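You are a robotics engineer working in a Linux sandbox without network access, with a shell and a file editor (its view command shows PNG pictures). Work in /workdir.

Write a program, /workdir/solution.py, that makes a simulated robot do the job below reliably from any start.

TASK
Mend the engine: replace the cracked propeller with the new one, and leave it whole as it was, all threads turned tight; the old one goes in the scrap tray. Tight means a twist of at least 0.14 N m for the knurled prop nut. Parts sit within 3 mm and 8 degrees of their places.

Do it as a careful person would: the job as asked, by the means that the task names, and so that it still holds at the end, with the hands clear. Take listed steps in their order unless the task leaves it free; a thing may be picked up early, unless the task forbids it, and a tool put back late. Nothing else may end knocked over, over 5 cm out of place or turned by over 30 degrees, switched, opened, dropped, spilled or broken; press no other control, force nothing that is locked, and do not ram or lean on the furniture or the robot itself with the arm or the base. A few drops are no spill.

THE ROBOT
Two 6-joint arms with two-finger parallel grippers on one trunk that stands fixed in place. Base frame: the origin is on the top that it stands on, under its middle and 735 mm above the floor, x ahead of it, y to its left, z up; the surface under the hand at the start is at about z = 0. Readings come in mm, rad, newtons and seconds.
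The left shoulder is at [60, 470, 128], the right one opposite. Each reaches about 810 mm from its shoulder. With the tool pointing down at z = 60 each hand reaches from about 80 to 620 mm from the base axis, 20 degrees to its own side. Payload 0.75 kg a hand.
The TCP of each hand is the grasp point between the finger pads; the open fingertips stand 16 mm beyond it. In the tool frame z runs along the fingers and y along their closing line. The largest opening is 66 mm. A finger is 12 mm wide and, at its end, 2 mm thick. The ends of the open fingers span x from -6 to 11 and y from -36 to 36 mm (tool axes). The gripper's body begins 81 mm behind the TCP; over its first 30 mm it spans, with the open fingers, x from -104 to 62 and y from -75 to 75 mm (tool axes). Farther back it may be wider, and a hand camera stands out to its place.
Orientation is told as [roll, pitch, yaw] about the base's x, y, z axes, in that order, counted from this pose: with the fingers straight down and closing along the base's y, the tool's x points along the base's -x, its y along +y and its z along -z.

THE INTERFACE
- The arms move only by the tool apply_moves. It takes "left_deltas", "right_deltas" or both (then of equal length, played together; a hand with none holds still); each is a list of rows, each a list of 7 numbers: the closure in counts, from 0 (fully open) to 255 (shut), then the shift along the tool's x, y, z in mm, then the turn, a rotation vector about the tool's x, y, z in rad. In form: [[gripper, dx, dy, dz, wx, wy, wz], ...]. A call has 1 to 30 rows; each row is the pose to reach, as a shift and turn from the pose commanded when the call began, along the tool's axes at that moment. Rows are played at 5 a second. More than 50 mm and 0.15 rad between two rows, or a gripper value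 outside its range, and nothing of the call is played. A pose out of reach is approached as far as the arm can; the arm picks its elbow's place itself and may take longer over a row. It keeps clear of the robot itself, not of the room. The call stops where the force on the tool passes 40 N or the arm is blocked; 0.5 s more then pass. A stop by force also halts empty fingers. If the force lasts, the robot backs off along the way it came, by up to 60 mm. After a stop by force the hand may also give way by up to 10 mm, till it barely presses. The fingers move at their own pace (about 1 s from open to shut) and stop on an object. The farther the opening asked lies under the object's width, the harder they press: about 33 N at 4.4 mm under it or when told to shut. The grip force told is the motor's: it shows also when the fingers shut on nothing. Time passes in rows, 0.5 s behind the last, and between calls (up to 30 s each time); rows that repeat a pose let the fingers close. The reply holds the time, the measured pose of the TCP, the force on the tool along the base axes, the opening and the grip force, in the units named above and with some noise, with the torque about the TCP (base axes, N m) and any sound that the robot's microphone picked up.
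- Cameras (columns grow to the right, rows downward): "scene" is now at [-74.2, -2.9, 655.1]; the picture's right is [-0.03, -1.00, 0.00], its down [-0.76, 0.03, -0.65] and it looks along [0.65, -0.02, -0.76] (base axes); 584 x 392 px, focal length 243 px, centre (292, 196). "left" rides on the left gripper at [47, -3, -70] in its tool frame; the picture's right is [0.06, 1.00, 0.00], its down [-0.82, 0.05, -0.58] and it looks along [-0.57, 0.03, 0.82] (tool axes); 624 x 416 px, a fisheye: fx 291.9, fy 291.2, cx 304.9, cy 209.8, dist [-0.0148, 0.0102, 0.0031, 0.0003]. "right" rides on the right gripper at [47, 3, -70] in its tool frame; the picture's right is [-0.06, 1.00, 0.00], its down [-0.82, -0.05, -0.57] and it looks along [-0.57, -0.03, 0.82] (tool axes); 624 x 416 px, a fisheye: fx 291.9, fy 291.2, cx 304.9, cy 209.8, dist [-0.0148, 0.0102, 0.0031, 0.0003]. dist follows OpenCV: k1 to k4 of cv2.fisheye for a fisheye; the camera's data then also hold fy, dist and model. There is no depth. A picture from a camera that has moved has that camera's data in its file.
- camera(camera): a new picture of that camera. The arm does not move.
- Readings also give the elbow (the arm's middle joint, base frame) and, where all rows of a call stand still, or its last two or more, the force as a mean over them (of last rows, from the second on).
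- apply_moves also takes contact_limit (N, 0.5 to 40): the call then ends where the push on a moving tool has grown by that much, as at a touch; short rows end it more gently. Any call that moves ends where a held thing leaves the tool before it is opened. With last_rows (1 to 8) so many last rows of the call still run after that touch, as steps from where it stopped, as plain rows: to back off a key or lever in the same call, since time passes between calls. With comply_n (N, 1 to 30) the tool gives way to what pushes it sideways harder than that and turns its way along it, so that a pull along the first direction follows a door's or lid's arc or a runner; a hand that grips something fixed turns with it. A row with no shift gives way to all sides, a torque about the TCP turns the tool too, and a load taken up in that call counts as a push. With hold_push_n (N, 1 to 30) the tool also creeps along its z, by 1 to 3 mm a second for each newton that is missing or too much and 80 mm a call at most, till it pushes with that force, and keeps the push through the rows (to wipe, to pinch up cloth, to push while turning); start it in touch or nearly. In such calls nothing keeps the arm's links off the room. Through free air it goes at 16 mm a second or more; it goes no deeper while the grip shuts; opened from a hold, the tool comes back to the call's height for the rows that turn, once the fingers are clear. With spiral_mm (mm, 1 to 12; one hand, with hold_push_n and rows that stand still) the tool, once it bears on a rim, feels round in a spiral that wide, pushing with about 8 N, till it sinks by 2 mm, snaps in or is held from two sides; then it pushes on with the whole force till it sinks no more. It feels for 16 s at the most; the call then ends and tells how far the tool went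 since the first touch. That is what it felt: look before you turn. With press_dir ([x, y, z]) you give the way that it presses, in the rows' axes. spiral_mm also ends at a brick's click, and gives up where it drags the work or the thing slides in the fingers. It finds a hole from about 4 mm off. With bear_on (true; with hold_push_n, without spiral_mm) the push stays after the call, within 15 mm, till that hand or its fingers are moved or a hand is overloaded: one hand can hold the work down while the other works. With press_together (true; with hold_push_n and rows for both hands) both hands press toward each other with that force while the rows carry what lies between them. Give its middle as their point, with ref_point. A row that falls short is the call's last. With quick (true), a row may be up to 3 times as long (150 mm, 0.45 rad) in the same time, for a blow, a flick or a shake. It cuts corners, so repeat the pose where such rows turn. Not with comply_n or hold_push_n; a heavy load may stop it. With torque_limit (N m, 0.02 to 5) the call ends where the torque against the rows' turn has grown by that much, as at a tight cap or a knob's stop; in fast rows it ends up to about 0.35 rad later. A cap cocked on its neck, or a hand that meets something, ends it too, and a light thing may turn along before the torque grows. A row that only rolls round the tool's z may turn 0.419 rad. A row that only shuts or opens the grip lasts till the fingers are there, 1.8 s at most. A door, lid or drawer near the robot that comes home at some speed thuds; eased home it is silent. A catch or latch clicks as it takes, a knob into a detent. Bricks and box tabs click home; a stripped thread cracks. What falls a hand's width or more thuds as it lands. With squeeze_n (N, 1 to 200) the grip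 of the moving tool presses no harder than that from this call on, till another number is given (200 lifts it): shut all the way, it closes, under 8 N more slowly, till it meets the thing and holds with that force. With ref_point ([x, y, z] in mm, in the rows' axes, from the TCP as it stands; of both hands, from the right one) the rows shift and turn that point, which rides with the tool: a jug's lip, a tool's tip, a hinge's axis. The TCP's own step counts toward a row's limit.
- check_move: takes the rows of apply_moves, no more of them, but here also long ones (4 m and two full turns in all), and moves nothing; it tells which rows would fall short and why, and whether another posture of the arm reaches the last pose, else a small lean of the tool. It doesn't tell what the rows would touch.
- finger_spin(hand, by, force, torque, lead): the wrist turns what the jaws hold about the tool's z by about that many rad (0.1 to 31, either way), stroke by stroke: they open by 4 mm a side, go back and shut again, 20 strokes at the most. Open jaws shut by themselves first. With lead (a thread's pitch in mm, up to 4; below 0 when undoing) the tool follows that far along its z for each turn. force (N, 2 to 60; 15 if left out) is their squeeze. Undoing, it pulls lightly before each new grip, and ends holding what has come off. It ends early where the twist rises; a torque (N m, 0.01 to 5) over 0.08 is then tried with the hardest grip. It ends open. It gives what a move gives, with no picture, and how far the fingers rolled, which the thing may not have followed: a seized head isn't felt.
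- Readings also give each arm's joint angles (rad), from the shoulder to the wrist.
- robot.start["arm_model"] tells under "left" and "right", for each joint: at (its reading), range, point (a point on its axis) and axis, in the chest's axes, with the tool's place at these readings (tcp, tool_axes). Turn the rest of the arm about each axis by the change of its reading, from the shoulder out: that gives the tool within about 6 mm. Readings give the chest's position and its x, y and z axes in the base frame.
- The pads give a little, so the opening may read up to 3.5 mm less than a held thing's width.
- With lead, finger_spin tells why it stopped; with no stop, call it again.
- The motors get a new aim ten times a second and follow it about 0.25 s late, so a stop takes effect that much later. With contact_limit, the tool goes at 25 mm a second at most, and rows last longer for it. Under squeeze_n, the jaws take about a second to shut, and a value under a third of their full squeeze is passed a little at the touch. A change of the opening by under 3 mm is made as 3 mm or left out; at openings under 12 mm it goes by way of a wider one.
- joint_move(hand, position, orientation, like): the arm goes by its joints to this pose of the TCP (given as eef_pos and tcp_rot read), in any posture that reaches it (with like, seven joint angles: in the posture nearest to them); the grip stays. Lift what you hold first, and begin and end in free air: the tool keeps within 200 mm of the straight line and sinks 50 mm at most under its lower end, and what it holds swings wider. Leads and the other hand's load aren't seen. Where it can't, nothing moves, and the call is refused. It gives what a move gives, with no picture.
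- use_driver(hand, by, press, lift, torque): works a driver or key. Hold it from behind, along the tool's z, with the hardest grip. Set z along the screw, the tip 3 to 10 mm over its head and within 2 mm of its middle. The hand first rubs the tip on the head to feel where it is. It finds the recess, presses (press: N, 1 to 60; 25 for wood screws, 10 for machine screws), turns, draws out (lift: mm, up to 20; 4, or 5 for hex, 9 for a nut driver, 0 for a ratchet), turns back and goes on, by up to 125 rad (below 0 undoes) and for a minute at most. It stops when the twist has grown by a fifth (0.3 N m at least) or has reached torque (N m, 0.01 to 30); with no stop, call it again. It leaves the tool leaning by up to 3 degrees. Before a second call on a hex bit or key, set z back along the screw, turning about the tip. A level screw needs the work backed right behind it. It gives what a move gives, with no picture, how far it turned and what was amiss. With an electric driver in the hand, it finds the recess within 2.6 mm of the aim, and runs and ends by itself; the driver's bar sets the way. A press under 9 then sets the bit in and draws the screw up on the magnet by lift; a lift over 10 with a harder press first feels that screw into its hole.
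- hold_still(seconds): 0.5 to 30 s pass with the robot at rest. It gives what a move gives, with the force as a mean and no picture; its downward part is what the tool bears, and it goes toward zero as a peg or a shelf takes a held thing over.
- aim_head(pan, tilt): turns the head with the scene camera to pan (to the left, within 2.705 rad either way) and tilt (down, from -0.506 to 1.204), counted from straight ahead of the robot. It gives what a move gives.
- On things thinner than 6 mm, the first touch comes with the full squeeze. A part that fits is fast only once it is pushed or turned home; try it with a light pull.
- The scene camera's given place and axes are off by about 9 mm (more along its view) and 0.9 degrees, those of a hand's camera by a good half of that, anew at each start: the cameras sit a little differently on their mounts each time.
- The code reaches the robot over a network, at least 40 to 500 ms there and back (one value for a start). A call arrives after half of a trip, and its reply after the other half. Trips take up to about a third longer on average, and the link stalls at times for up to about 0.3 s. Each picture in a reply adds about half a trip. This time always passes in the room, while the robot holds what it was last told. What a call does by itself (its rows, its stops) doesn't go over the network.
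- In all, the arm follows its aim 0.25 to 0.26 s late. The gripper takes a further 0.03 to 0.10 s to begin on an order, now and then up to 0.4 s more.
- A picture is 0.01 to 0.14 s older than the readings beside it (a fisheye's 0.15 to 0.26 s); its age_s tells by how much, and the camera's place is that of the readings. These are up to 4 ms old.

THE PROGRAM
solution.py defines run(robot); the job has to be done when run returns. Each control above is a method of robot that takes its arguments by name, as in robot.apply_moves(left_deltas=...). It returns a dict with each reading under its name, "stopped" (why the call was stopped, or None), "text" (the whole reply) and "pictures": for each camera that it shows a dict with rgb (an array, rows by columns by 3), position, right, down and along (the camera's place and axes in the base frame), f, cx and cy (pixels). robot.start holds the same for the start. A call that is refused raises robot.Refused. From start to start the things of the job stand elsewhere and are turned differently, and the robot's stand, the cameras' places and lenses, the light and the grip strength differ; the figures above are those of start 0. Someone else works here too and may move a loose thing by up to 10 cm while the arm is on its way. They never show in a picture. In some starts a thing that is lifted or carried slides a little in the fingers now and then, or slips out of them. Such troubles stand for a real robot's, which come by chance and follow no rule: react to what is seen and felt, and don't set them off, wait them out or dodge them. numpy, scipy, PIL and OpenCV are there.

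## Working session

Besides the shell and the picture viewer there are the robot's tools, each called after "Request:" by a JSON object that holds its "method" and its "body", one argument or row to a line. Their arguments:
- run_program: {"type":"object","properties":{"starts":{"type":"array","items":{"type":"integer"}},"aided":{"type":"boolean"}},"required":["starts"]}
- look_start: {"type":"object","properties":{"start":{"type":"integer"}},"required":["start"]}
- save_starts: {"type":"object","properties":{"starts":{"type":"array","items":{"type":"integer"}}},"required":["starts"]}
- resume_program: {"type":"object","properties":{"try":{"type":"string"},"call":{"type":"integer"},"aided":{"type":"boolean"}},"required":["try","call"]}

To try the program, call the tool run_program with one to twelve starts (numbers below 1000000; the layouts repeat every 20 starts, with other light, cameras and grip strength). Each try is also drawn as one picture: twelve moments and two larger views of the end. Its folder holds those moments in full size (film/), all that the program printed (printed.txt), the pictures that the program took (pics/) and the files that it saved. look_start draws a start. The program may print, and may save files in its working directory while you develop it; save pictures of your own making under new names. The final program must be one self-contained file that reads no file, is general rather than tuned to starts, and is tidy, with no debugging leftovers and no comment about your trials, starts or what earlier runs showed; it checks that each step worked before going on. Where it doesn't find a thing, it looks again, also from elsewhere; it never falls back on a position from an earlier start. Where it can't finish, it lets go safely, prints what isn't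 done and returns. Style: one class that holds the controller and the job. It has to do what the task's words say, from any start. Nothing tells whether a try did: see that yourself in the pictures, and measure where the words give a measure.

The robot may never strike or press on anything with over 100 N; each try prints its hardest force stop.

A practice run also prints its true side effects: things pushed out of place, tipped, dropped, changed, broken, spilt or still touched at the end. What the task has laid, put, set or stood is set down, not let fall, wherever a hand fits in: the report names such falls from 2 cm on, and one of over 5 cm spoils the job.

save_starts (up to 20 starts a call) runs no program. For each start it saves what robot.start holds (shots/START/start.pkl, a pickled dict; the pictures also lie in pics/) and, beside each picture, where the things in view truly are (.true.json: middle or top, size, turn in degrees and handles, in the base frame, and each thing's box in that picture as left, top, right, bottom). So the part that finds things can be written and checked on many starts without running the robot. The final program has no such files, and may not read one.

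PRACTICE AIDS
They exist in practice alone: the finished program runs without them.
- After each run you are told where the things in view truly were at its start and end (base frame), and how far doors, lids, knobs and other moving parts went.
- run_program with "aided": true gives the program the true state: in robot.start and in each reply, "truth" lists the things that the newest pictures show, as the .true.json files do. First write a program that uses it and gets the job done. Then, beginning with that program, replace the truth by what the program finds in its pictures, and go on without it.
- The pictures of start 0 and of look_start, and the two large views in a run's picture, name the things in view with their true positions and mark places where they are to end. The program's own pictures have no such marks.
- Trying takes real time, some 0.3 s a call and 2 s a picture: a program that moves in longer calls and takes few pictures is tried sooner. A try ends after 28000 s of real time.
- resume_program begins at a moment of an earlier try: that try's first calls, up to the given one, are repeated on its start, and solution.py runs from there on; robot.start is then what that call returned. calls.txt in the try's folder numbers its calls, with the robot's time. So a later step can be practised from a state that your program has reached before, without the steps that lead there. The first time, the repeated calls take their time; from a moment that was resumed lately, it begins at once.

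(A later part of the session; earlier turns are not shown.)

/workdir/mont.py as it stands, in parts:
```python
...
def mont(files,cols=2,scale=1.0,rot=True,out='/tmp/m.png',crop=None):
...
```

View /tmp/m.png

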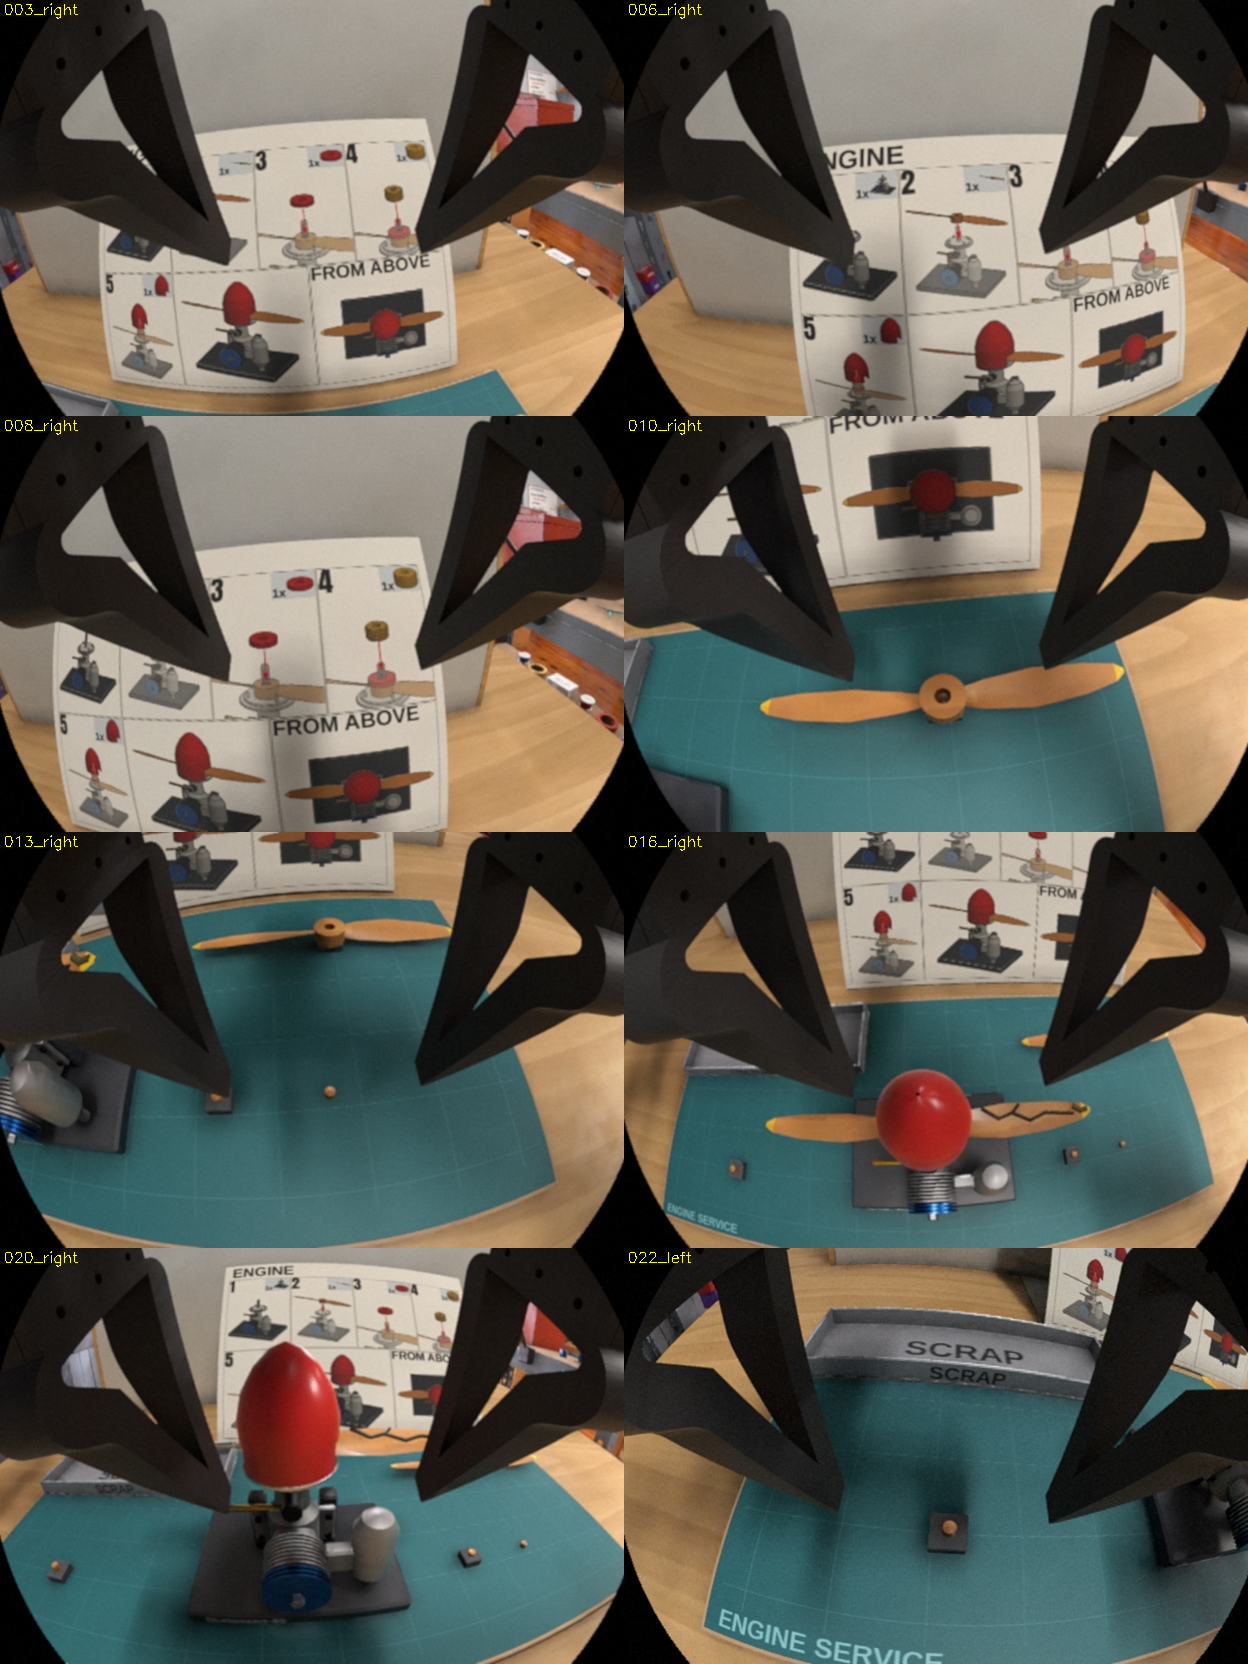

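```bash
cd /workdir; python3 -c "
from mont import *
def L(n): return cv2.rotate(cv2.imread('runs/003_start0/pics/'+n+'.png'),cv2.ROTATE_180)
a=L('008_right')[130:400,200:440]; b=L('006_right')[150:416,170:410]; c=L('020_right')[80:350,180:420]; d=L('003_right')[140:410,90:330]
mont([a,b,c,d],2,2.7)
"
```

```text
(no output)
```

View /tmp/m.png

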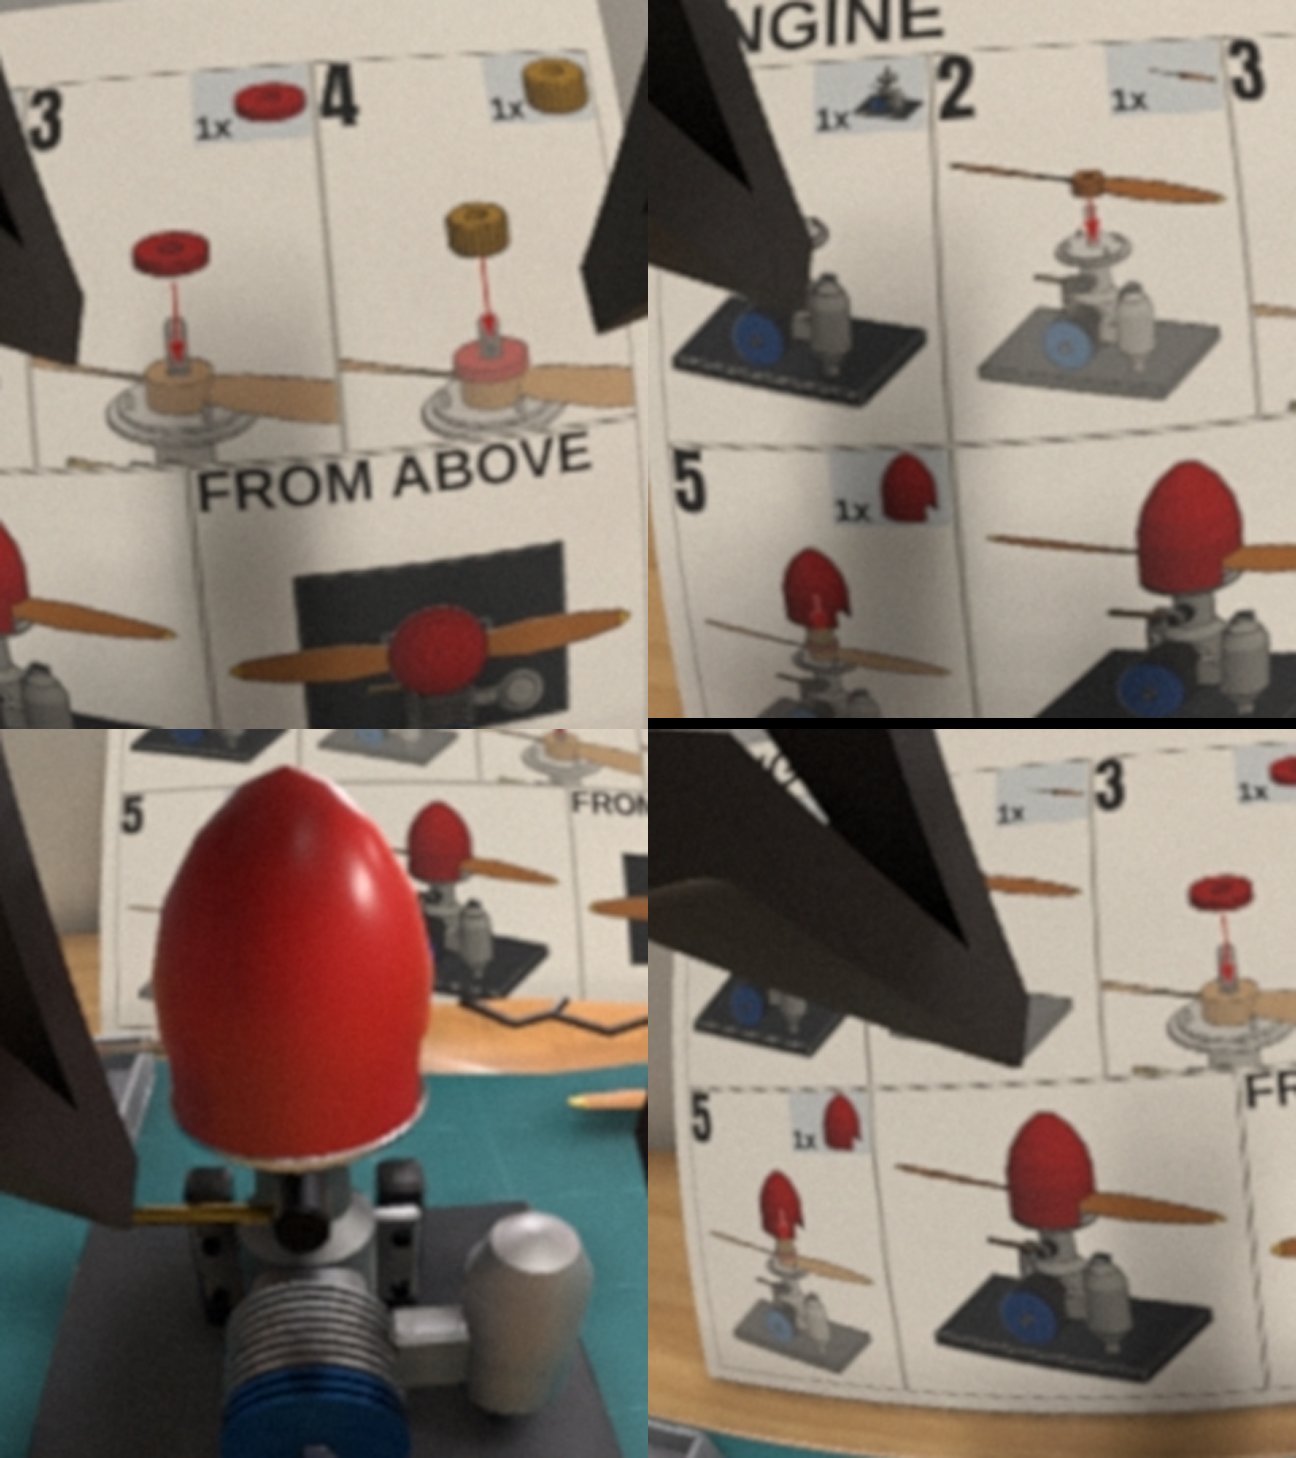

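View /workdir/runs/003_start0/film.png

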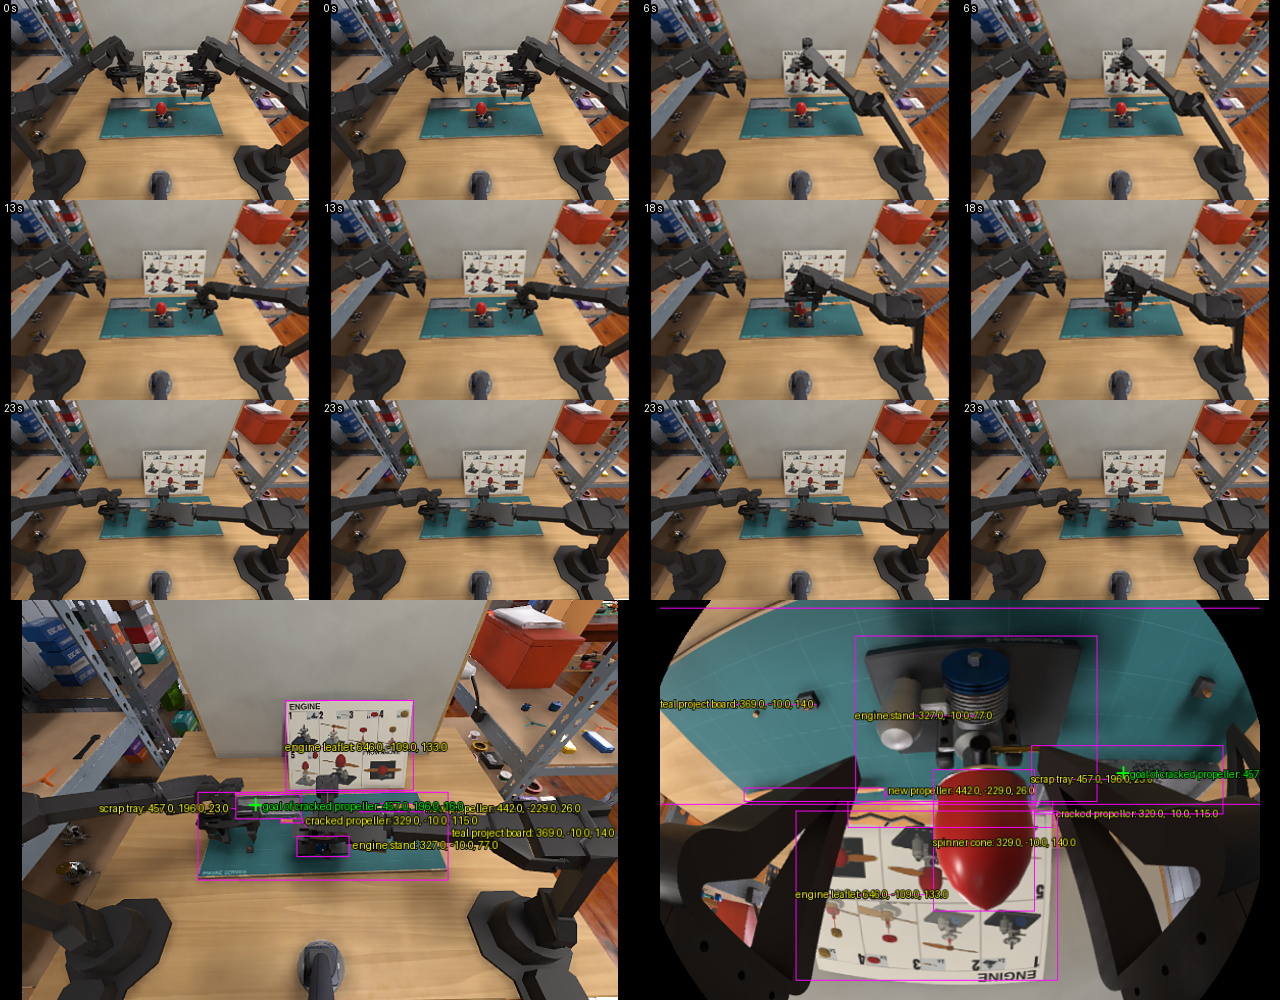

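```bash
cd /workdir; cat > dv.py <<'E'
import numpy as np,cv2,json,glob,pickle
from scipy.spatial.transform import Rotation as Rot
class Cam:
    def __init__(s,d,rgb=None):
        s.p=np.array(d['position'],float); R=np.array([d['right'],d['down'],d['along']],float).T
        u,_,vt=np.linalg.svd(R); s.R=u@vt
        s.fx=d['f'];s.fy=d.get('fy',d['f']);s.cx=d['cx'];s.cy=d['cy'];s.k=np.array(d['dist']) if 'dist' in d else None
        s.rgb=d.get('rgb') if rgb is None else rgb
    def proj(s,P):
        q=(np.asarray(P,float)-s.p)@s.R
        if s.k is None: return np.stack([s.cx+s.fx*q[...,0]/q[...,2],s.cy+s.fy*q[...,1]/q[...,2]],-1)
        r=np.hypot(q[...,0],q[...,1])+1e-9; t=np.arctan2(r,q[...,2]); t2=t*t
        td=t*(1+t2*(s.k[0]+t2*(s.k[1]+t2*(s.k[2]+t2*s.k[3]))))
        return np.stack([s.cx+s.fx*td*q[...,0]/r,s.cy+s.fy*td*q[...,1]/r],-1)
    def ray(s,uv):
        uv=np.asarray(uv,float); a=(uv[...,0]-s.cx)/s.fx;b=(uv[...,1]-s.cy)/s.fy
        if s.k is None: q=np.stack([a,b,np.ones_like(a)],-1); q/=np.linalg.norm(q,axis=-1,keepdims=True)
        else:
            td=np.hypot(a,b)+1e-9;t=td.copy()
            for _ in range(8):
                t2=t*t;t=td/(1+t2*(s.k[0]+t2*(s.k[1]+t2*(s.k[2]+t2*s.k[3]))))
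            q=np.stack([np.sin(t)*a/td,np.sin(t)*b/td,np.cos(t)],-1)
        return q@s.R.T
    def onz(s,uv,z):
        r=s.ray(uv); return s.p+r*((z-s.p[2])/r[...,2])[...,None]
def load(f):
    return Cam(json.load(open(f[:-4]+'.json')),cv2.imread(f)[...,::-1].copy())
def rect(c,z,x0,x1,y0,y1,s=1):
    X,Y=np.meshgrid(np.arange(x1,x0,-1/s),np.arange(y1,y0,-1/s),indexing='ij')
    uv=c.proj(np.stack([X,Y,X*0+z],-1)).astype(np.float32)
    return cv2.remap(c.rgb,uv[...,0],uv[...,1],cv2.INTER_CUBIC)
E
python3 -c "
from dv import *
from mont import mont
ims=[]
for n in ['000_right','000_left','010_right','013_right','016_right','020_right','022_left','023_scene']:
    c=load('runs/003_start0/pics/'+n+'.png'); im=rect(c,12,180,560,-400,380)[...,::-1].copy()
    a=np.radians(1); Rz=np.array([[np.cos(a),-np.sin(a)],[np.sin(a),np.cos(a)]])
    P=np.array([[150,350],[150,-350],[-150,-350],[-150,350]])@Rz.T+[369,-10]
    cv2.polylines(im,[np.int32(np.c_[380-P[:,1],560-P[:,0]])],True,(255,0,255))
    ims.append(im)
mont(ims,2)
"
```

```text
(no output)
```

View /tmp/m.png

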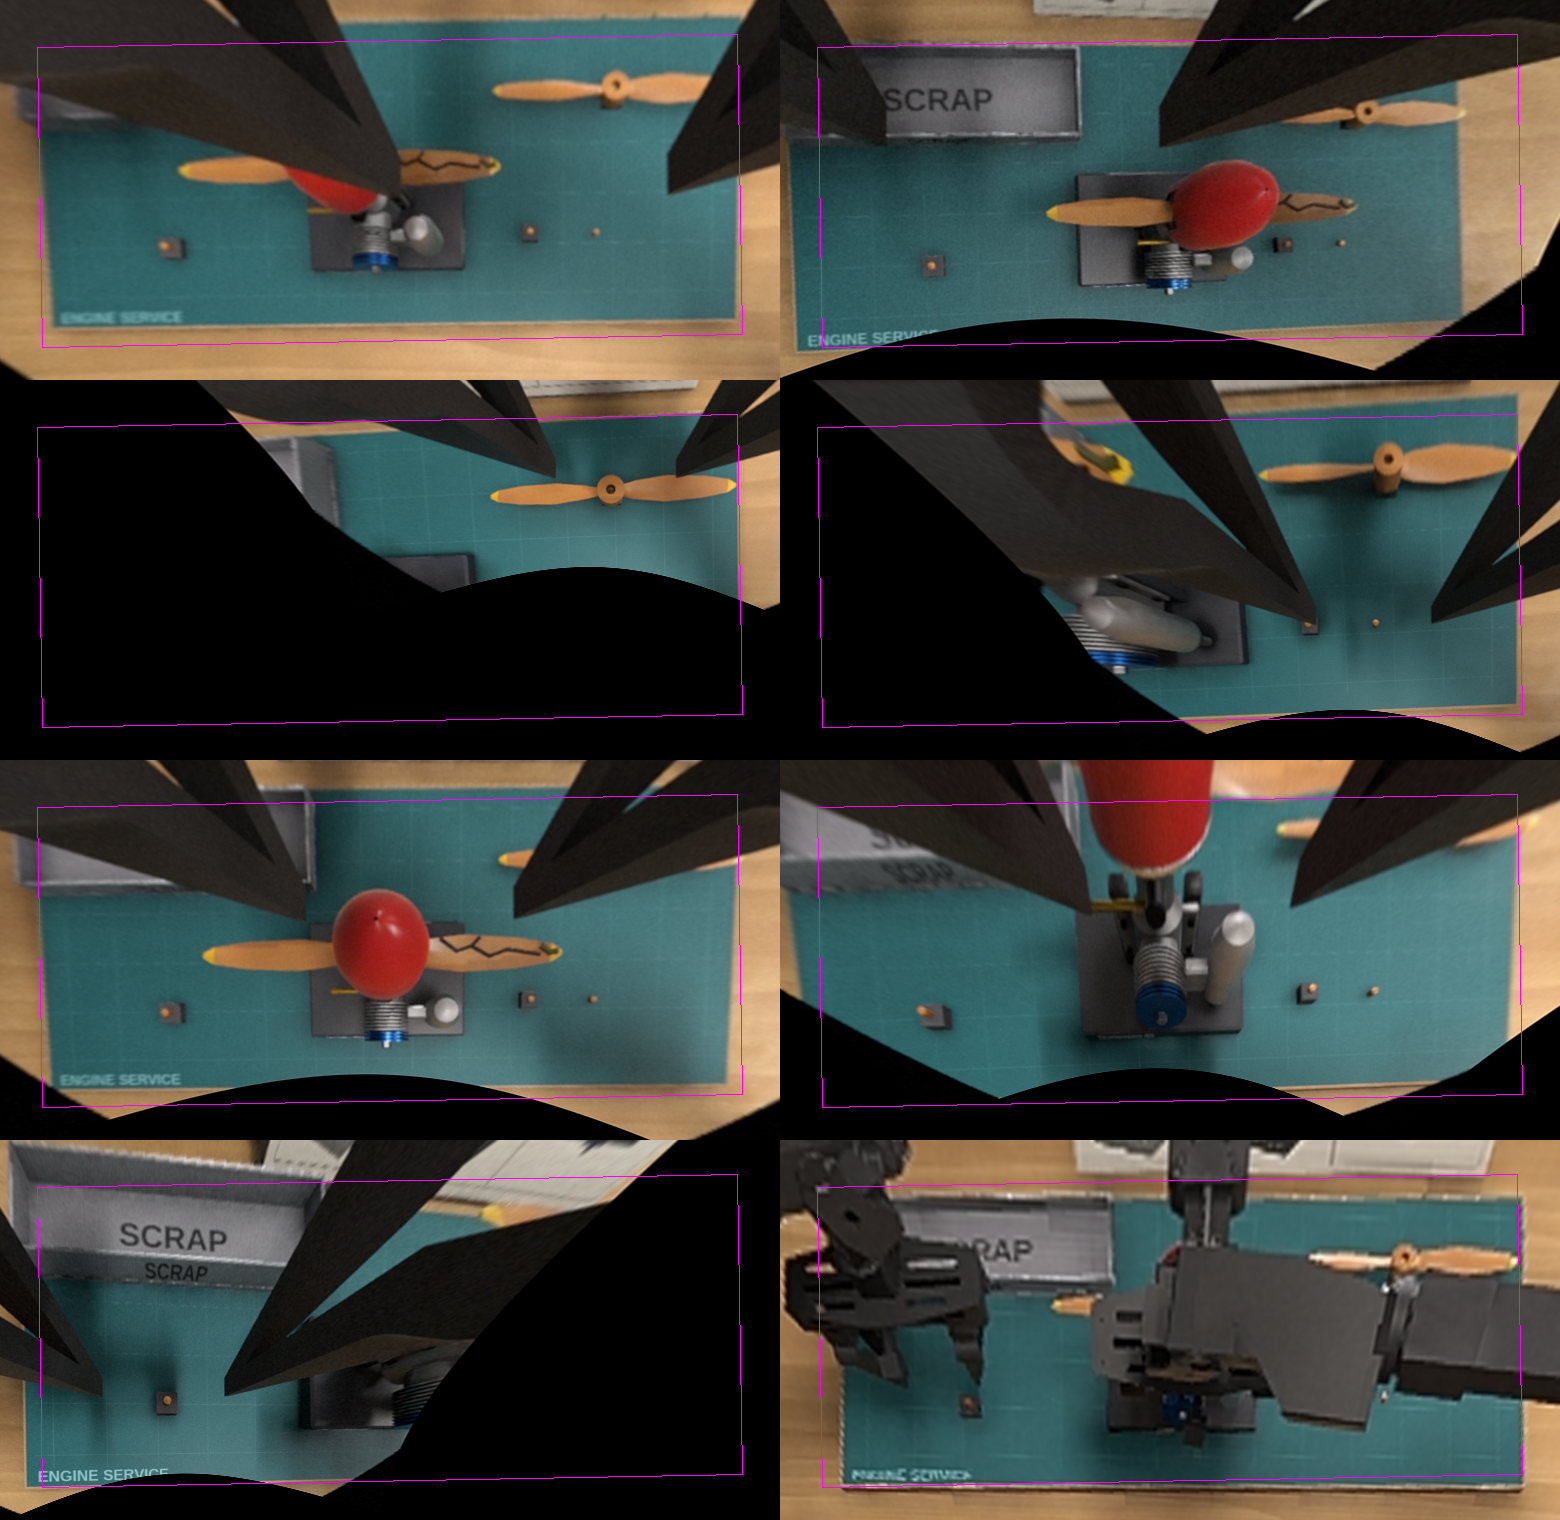

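```bash
cd /workdir; python3 -c "
from dv import *
from mont import mont
ims=[]
c=load('runs/003_start0/pics/013_right.png'); im=c.rgb[::-1,::-1,::-1]
ims.append(cv2.resize(im[300:416,430:600],None,fx=4,fy=4,interpolation=cv2.INTER_CUBIC))
c=load('runs/003_start0/pics/022_left.png'); im=c.rgb[::-1,::-1,::-1]
ims.append(cv2.resize(im[300:416,50:220],None,fx=4,fy=4,interpolation=cv2.INTER_CUBIC))
for n in ['013_right','016_right','022_left','000_right']:
    c=load('runs/003_start0/pics/'+n+'.png'); im=rect(c,12,180,560,-400,380)[...,1].astype(np.float32)
    l=np.log(im+10); d=cv2.GaussianBlur(l,(0,0),1.2)-cv2.GaussianBlur(l,(0,0),4)
    ims.append(cv2.cvtColor(np.uint8(np.clip(128+d*3000,0,255)),cv2.COLOR_GRAY2BGR))
mont(ims,2)
"
```

```text
(no output)
```

View /tmp/m.png

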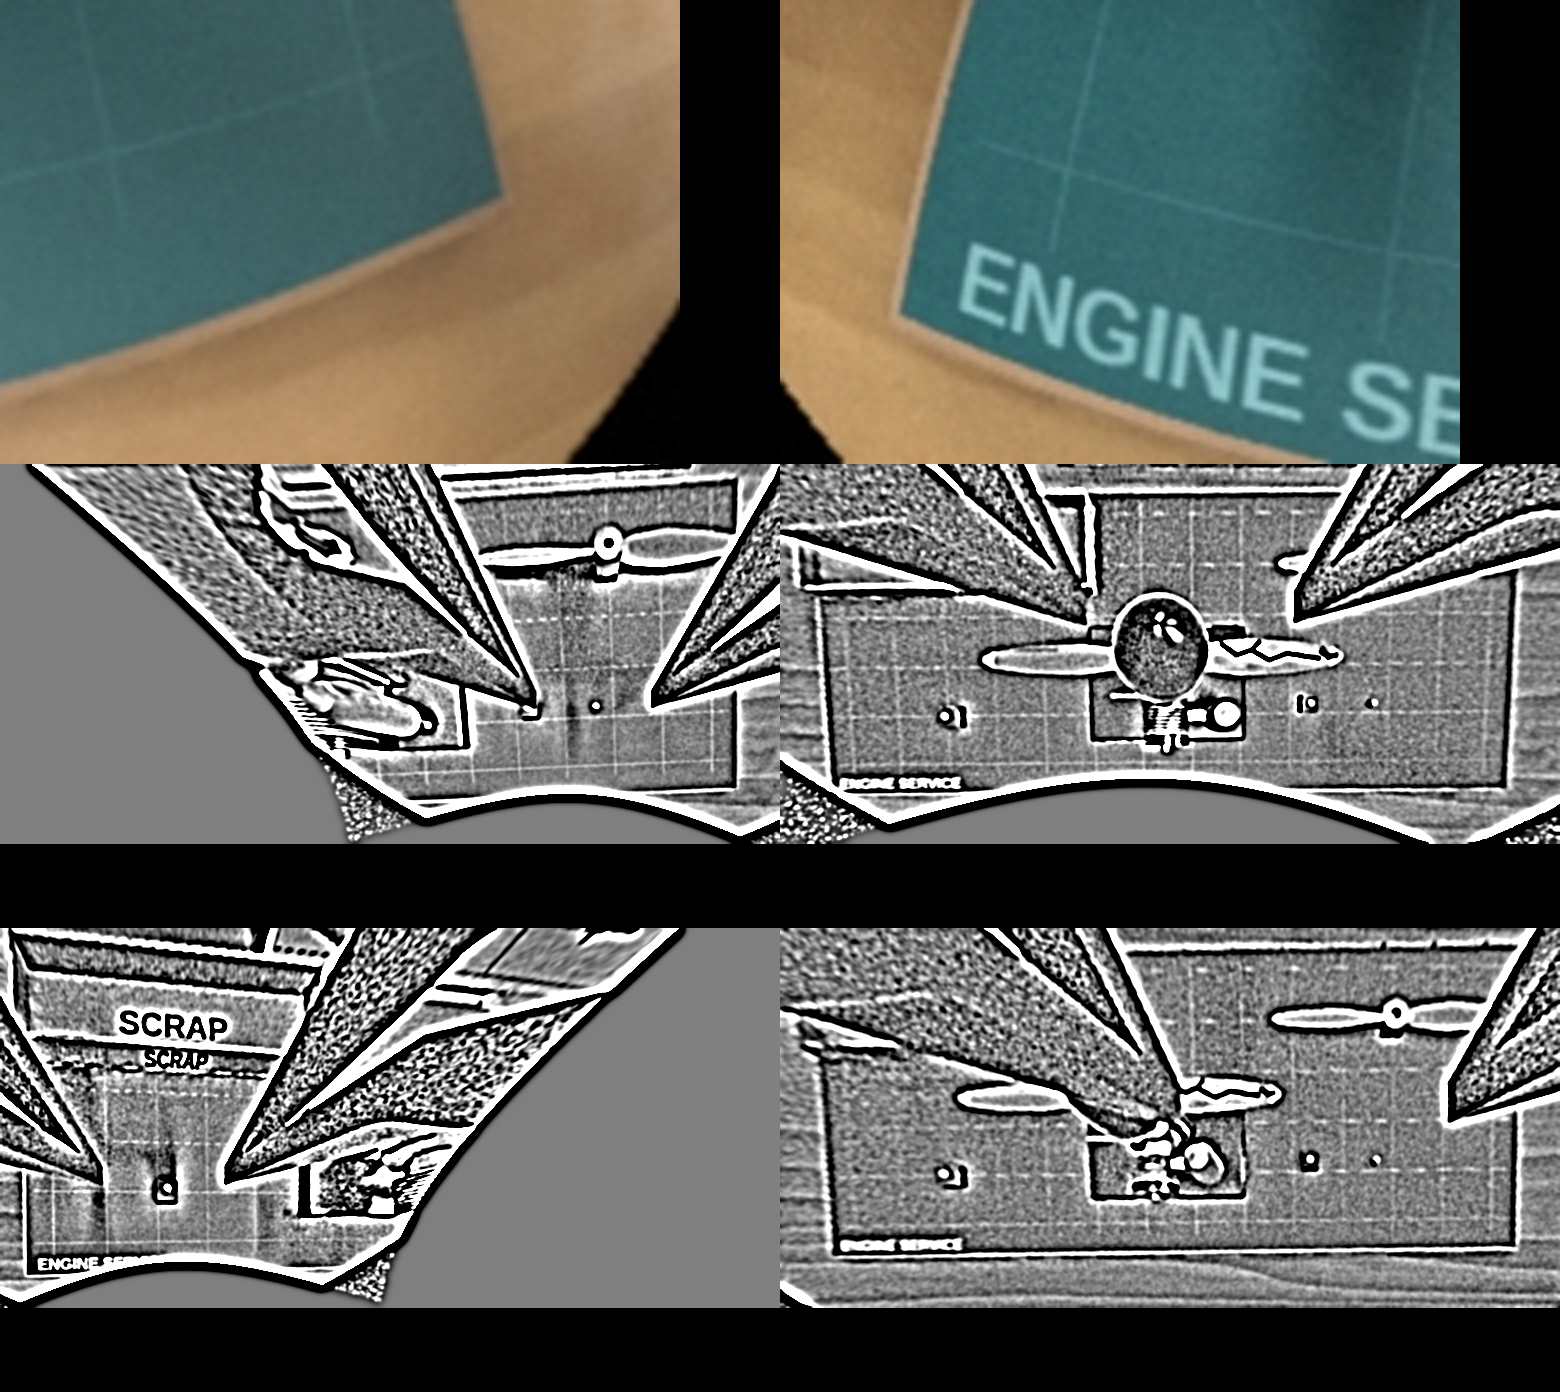

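```bash
cd /workdir; cat > dpose.py <<'E'
from dv import *
from scipy.optimize import least_squares
import copy
HX,HY,ZM=148.,348.,12.
GX=np.arange(-125,126,50.); GY=np.arange(-325,326,50.)
def teal(rgb):
    f=cv2.GaussianBlur(rgb,(0,0),1.0).astype(np.float32)+4
    r,g,b=f[...,0],f[...,1],f[...,2]
    return (g>1.12*r)&(g>0.72*b)&(g>22)&(b>0.6*g)
def wood(rgb):
    f=cv2.GaussianBlur(rgb,(0,0),1.0).astype(np.float32)+4
    r,g,b=f[...,0],f[...,1],f[...,2]
    return (r>1.08*g)&(r<1.9*g)&(g>1.05*b)&(r>60)
def moved(c,x):
    d=copy.copy(c); d.p=c.p+x[:3]; d.R=Rot.from_rotvec(x[3:6]).as_matrix()@c.R; return d
def toboard(c,bx,by,yaw):
    d=copy.copy(c); Rz=Rot.from_euler('z',-yaw).as_matrix(); d.p=Rz@(c.p-[bx,by,0]); d.R=Rz@c.R; return d
def lineres(c,q,ax,val,z=ZM):
    r=q@c.R.T
    a=np.where(ax==0,val-c.p[0],val-c.p[1]); h=z-c.p[2]
    ra=np.where(ax==0,r[:,0],r[:,1])
    return c.fx*(ra*(-h)+r[:,2]*a)/np.hypot(a,h)
def coarse(c):
    t=teal(c.rgb); t=cv2.morphologyEx(t.astype(np.uint8),cv2.MORPH_OPEN,np.ones((5,5),np.uint8))
    w=wood(c.rgb).astype(np.uint8); w=cv2.morphologyEx(w,cv2.MORPH_OPEN,np.ones((5,5),np.uint8))
    e=(t>0)&(cv2.erode(t,np.ones((3,3),np.uint8))==0)&(cv2.dilate(w,np.ones((9,9),np.uint8))>0)
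    v,u=np.nonzero(e); uv=np.c_[u,v][::2].astype(float)
    q=c.ray(uv)@c.R
    x=np.zeros(6)
    for gate,fs in((55,8),(35,4),(18,2),(8,1),(5,1)):
        d=moved(c,x); P=d.onz(uv,ZM)
        D=np.abs(np.c_[P[:,0]-HX,P[:,0]+HX,P[:,1]-HY,P[:,1]+HY]); k=D.argmin(1)
        ok=(D.min(1)<gate)&(abs(P[:,0])<HX+gate)&(abs(P[:,1])<HY+gate)
        ax=(k//2)[ok]; val=np.array([HX,-HX,HY,-HY])[k][ok]
        f=lambda x:np.r_[lineres(moved(c,x),q[ok],ax,val)/3,x[:3]/10,x[3:]/0.05]
        x=least_squares(f,x,loss='soft_l1',f_scale=fs/3,x_scale=[1,1,1,.01,.01,.01]).x
    return moved(c,x)
def profiles(c,img,ax,val,mid,W,L=12,n=25):
    s=np.linspace(-W,W,n)[None,:,None]; t=np.linspace(-L,L,25)[None,None,:]
    A=val[:,None,None]+s+0*t; B=mid[:,None,None]+t+0*s
    m=(ax==0)[:,None,None]
    P=np.stack([np.where(m,A,B),np.where(m,B,A),A*0+ZM],-1)
    uv=c.proj(P).astype(np.float32).reshape(len(ax),-1,2)
    o=cv2.remap(img,uv[...,0],uv[...,1],cv2.INTER_LINEAR,borderValue=0)
    return o.reshape(len(ax),n,25,-1)
def measure(c,W=6):
    f=c.rgb.astype(np.float32); t=teal(c.rgb); w=wood(c.rgb)
    g=np.log(f@np.float32([.35,.45,.2])+8)
    hp=cv2.GaussianBlur(g,(0,0),0.9)-cv2.GaussianBlur(g,(0,0),2.5)
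    te=cv2.erode(t.astype(np.uint8),np.ones((7,7),np.uint8))
    img=np.dstack([hp,te,f[...,0],np.where(w,1,np.where(t,-1,0))]).astype(np.float32)
    out=[]
    n=41;s=np.linspace(-W,W,n)
    seg=[(0,x,m) for x in GX for m in np.arange(-300,301,50.)]+[(1,y,m) for y in GY for m in np.arange(-100,101,50.)]
    ax,val,mid=map(np.array,zip(*seg))
    p=profiles(c,img,ax,val,mid,W,22,n)
    good=p[...,1].min(1)>0.99
    for i in range(len(ax)):
        if good[i].sum()<10: continue
        pr=p[i,:,:,0][:,good[i]].mean(1); k=pr.argmax()
        if k<2 or k>n-3 or pr[k]<0.003: continue
        d=(pr[k-2]-pr[k+2])/(pr[k-2]-2*pr[k]+pr[k+2])
        out.append((ax[i],val[i],mid[i]+np.linspace(-22,22,25)[good[i]].mean(),s[k]+d*(s[1]-s[0]),0))
    seg=[(0,x,m) for x in(-HX,HX) for m in np.arange(-325,326,25.)]+[(1,y,m) for y in(-HY,HY) for m in np.arange(-125,126,25.)]
    ax,val,mid=map(np.array,zip(*seg))
    We=W+3; s=np.linspace(-We,We,n)
    p=profiles(c,img,ax,val,mid,We,12,n).mean(2)
    for i in range(len(ax)):
        sg=np.sign(val[i]); pr=p[i][::int(sg)]
        if pr[:3,3].mean()>-0.95 or pr[-3:,3].mean()<0.9: continue
        d=np.gradient(pr[:,2]); k=d.argmax()
        if k<3 or k>n-4: continue
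        ww=np.clip(d-0.5*d[k],0,None)
        out.append((ax[i],val[i],mid[i],sg*(ww*s).sum()/ww.sum(),1))
    o=np.array(out).reshape(-1,5); A=o[:,1]+o[:,3]
    P=np.c_[np.where(o[:,0]==0,A,o[:,2]),np.where(o[:,0]==0,o[:,2],A),A*0+ZM]
    q=(P-c.p)@c.R; q/=np.linalg.norm(q,axis=1,keepdims=True)
    return q,o
def fine(c,Ws=(7,4)):
    for W in Ws:
        q,o=measure(c,W)
        f=lambda x:np.r_[lineres(moved(c,x),q,o[:,0],o[:,1]),x[:3]/30,x[3:]/0.1]
        r=least_squares(f,np.zeros(6),loss='cauchy',f_scale=0.5,x_scale=[1,1,1,.01,.01,.01]); c=moved(c,r.x)
    return c,q,o,r.fun[:-6]
def truth(f):
    return {t['name']:t for t in json.load(open(f))['things'] if 'centre' in t}
E
cat > t1.py <<'E'
from dpose import *
from mont import mont
ims=[]
for n in ['000_right','000_left','010_right','013_right','016_right','020_right','022_left','023_scene']:
    c=toboard(load('runs/003_start0/pics/'+n+'.png'),369,-10,np.radians(1)); d=coarse(c)
    print(n,(d.p-c.p).round(1),np.degrees(Rot.from_matrix(d.R@c.R.T).as_rotvec()).round(2))
    im=rect(d,12,-190,190,-390,390)[...,1].astype(np.float32)
    l=np.log(im+10); h=cv2.GaussianBlur(l,(0,0),1.2)-cv2.GaussianBlur(l,(0,0),4)
    im=cv2.cvtColor(np.uint8(np.clip(128+h*3000,0,255)),cv2.COLOR_GRAY2BGR)
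    for x in GX:
        for y in GY: cv2.circle(im,(int(390-y),int(190-x)),2,(0,0,255),-1)
    ims.append(im)
mont(ims[:2]+ims[3:7],2)
E
python3 t1.py
```

```text
000_right [  1.2 146.6  32. ] [-12.21   3.14  -0.47]
000_left [-1.3  5.4  3.6] [-4.2   0.18 -1.02]
010_right [ 1.5 -4.8  7.7] [ 1.96  1.61 -0.83]
013_right [ 1.4 33.9 21.8] [-2.9   1.8  -0.97]
016_right [-2.  -1.3  8.9] [-0.21  2.17  0.5 ]
020_right [-10.7  15.2  -4.6] [-1.9  -1.   -2.09]
022_left [-1.5 -0.1 -0.2] [-3.75 -0.2   0.05]
023_scene [-29.8  -0.2   9.1] [ 0.27 -2.    1.16]
```

View /tmp/m.png

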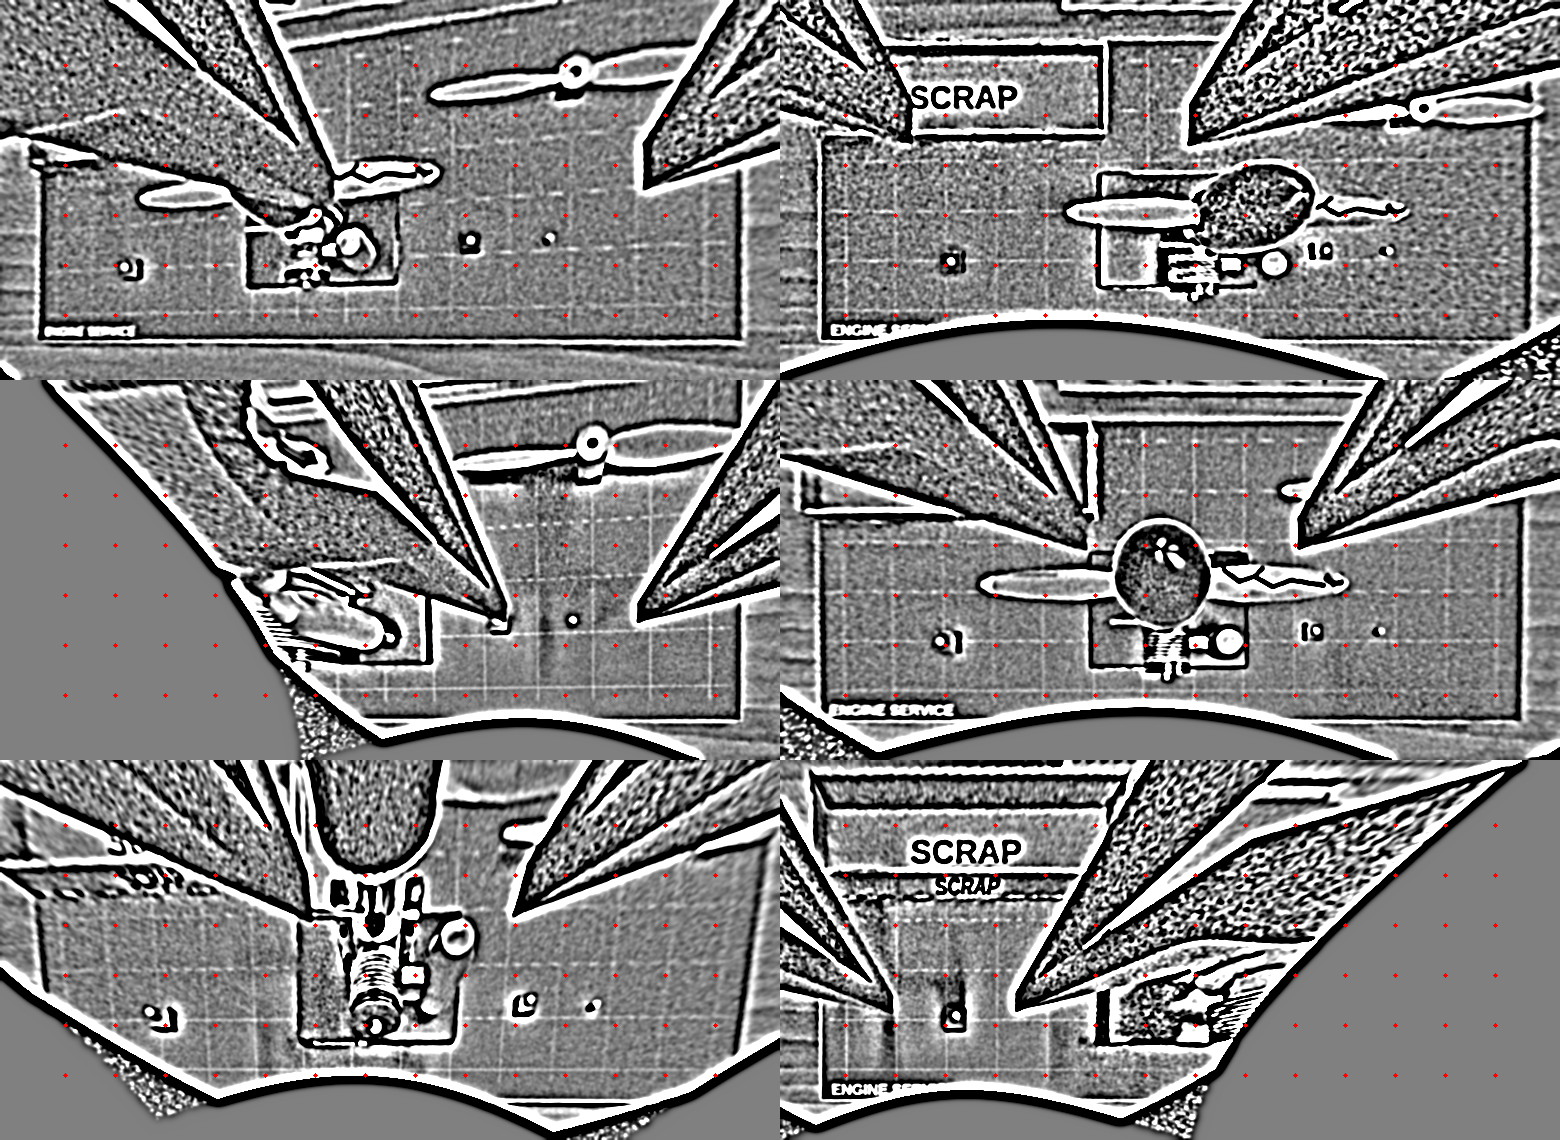

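```bash
cd /workdir; python3 - <<'E'
s=open('dpose.py').read()
a=s.index('def coarse'); b=s.index('def profiles')
s=s[:a]+'''def gn(f,x,sig,scale,it=8,steps=None):
    x=np.array(x,float); sig=np.array(sig,float)
    for _ in range(it):
        r=f(x); J=np.stack([(f(x+np.eye(len(x))[i]*sig[i]*1e-3)-r)*1e3 for i in range(len(x))],1)
        w=1/(1+(r/scale)**2)/scale**2
        H=J.T@(J*w[:,None])+np.eye(len(x)); dx=-np.linalg.solve(H,J.T@(w*r)+x/sig)
        x=x+dx*sig
    return x,f(x),np.linalg.inv(H)*np.outer(sig,sig)
def edgepts(c):
    t=teal(c.rgb); t=cv2.morphologyEx(t.astype(np.uint8),cv2.MORPH_OPEN,np.ones((5,5),np.uint8))
    w=wood(c.rgb).astype(np.uint8)
    e=(t>0)&(cv2.erode(t,np.ones((3,3),np.uint8))==0)&(cv2.dilate(w,np.ones((7,7),np.uint8))>0)
    v,u=np.nonzero(e); return np.c_[u,v][::2].astype(float)
def coarse(c):
    uv=edgepts(c)
    q=c.ray(uv)@c.R
    x=np.zeros(6)
    for gate,fs in((50,20),(35,8),(18,4),(8,2),(5,1.5)):
        d=moved(c,x); P=d.onz(uv,ZM)
        D=np.abs(np.c_[P[:,0]-HX,P[:,0]+HX,P[:,1]-HY,P[:,1]+HY]); k=D.argmin(1)
        ok=(D.min(1)<gate*np.maximum(1,np.linalg.norm(P-d.p,axis=1)**2/350/d.p[2]))&(abs(P[:,0])<HX+2*gate)&(abs(P[:,1])<HY+2*gate)
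        ax=(k//2)[ok]; val=np.array([HX,-HX,HY,-HY])[k][ok]
        x,r,_=gn(lambda x:lineres(moved(c,x),q[ok],ax,val),x,[4,4,4,.02,.02,.02],fs,3)
    return moved(c,x)
'''+s[b:]
a=s.index("        f=lambda x:np.r_[lineres(moved(c,x),q,o"); b=s.index('def truth')
s=s[:a]+'''        x,r,cov=gn(lambda x:lineres(moved(c,x),q,o[:,0],o[:,1]),np.zeros(6),[20,20,20,.1,.1,.1],W/8); c=moved(c,x)
    c.cov=cov
    return c,q,o,r
'''+s[b:]
open('dpose.py','w').write(s)
E
python3 t1.py
```

```text
000_right [-5.2 -2.3 10.1] [0.07 2.   0.26]
000_left [-2.3 -2.8  4.5] [-3.26 -0.   -1.19]
010_right [ 3.2 -5.1  6.2] [ 1.8   1.72 -0.92]
013_right [ 0.5 -2.2  7.4] [ 0.75  2.29 -1.47]
016_right [-2.6 -1.2  8.6] [-0.21  2.05  0.48]
020_right [-11.2   3.4  -5.1] [-1.13 -1.21 -1.87]
022_left [-1.6 -2.6  1.1] [-3.45 -0.34 -0.02]
023_scene [-20.1   2.9  13.6] [ 0.05 -1.21  1.12]
```

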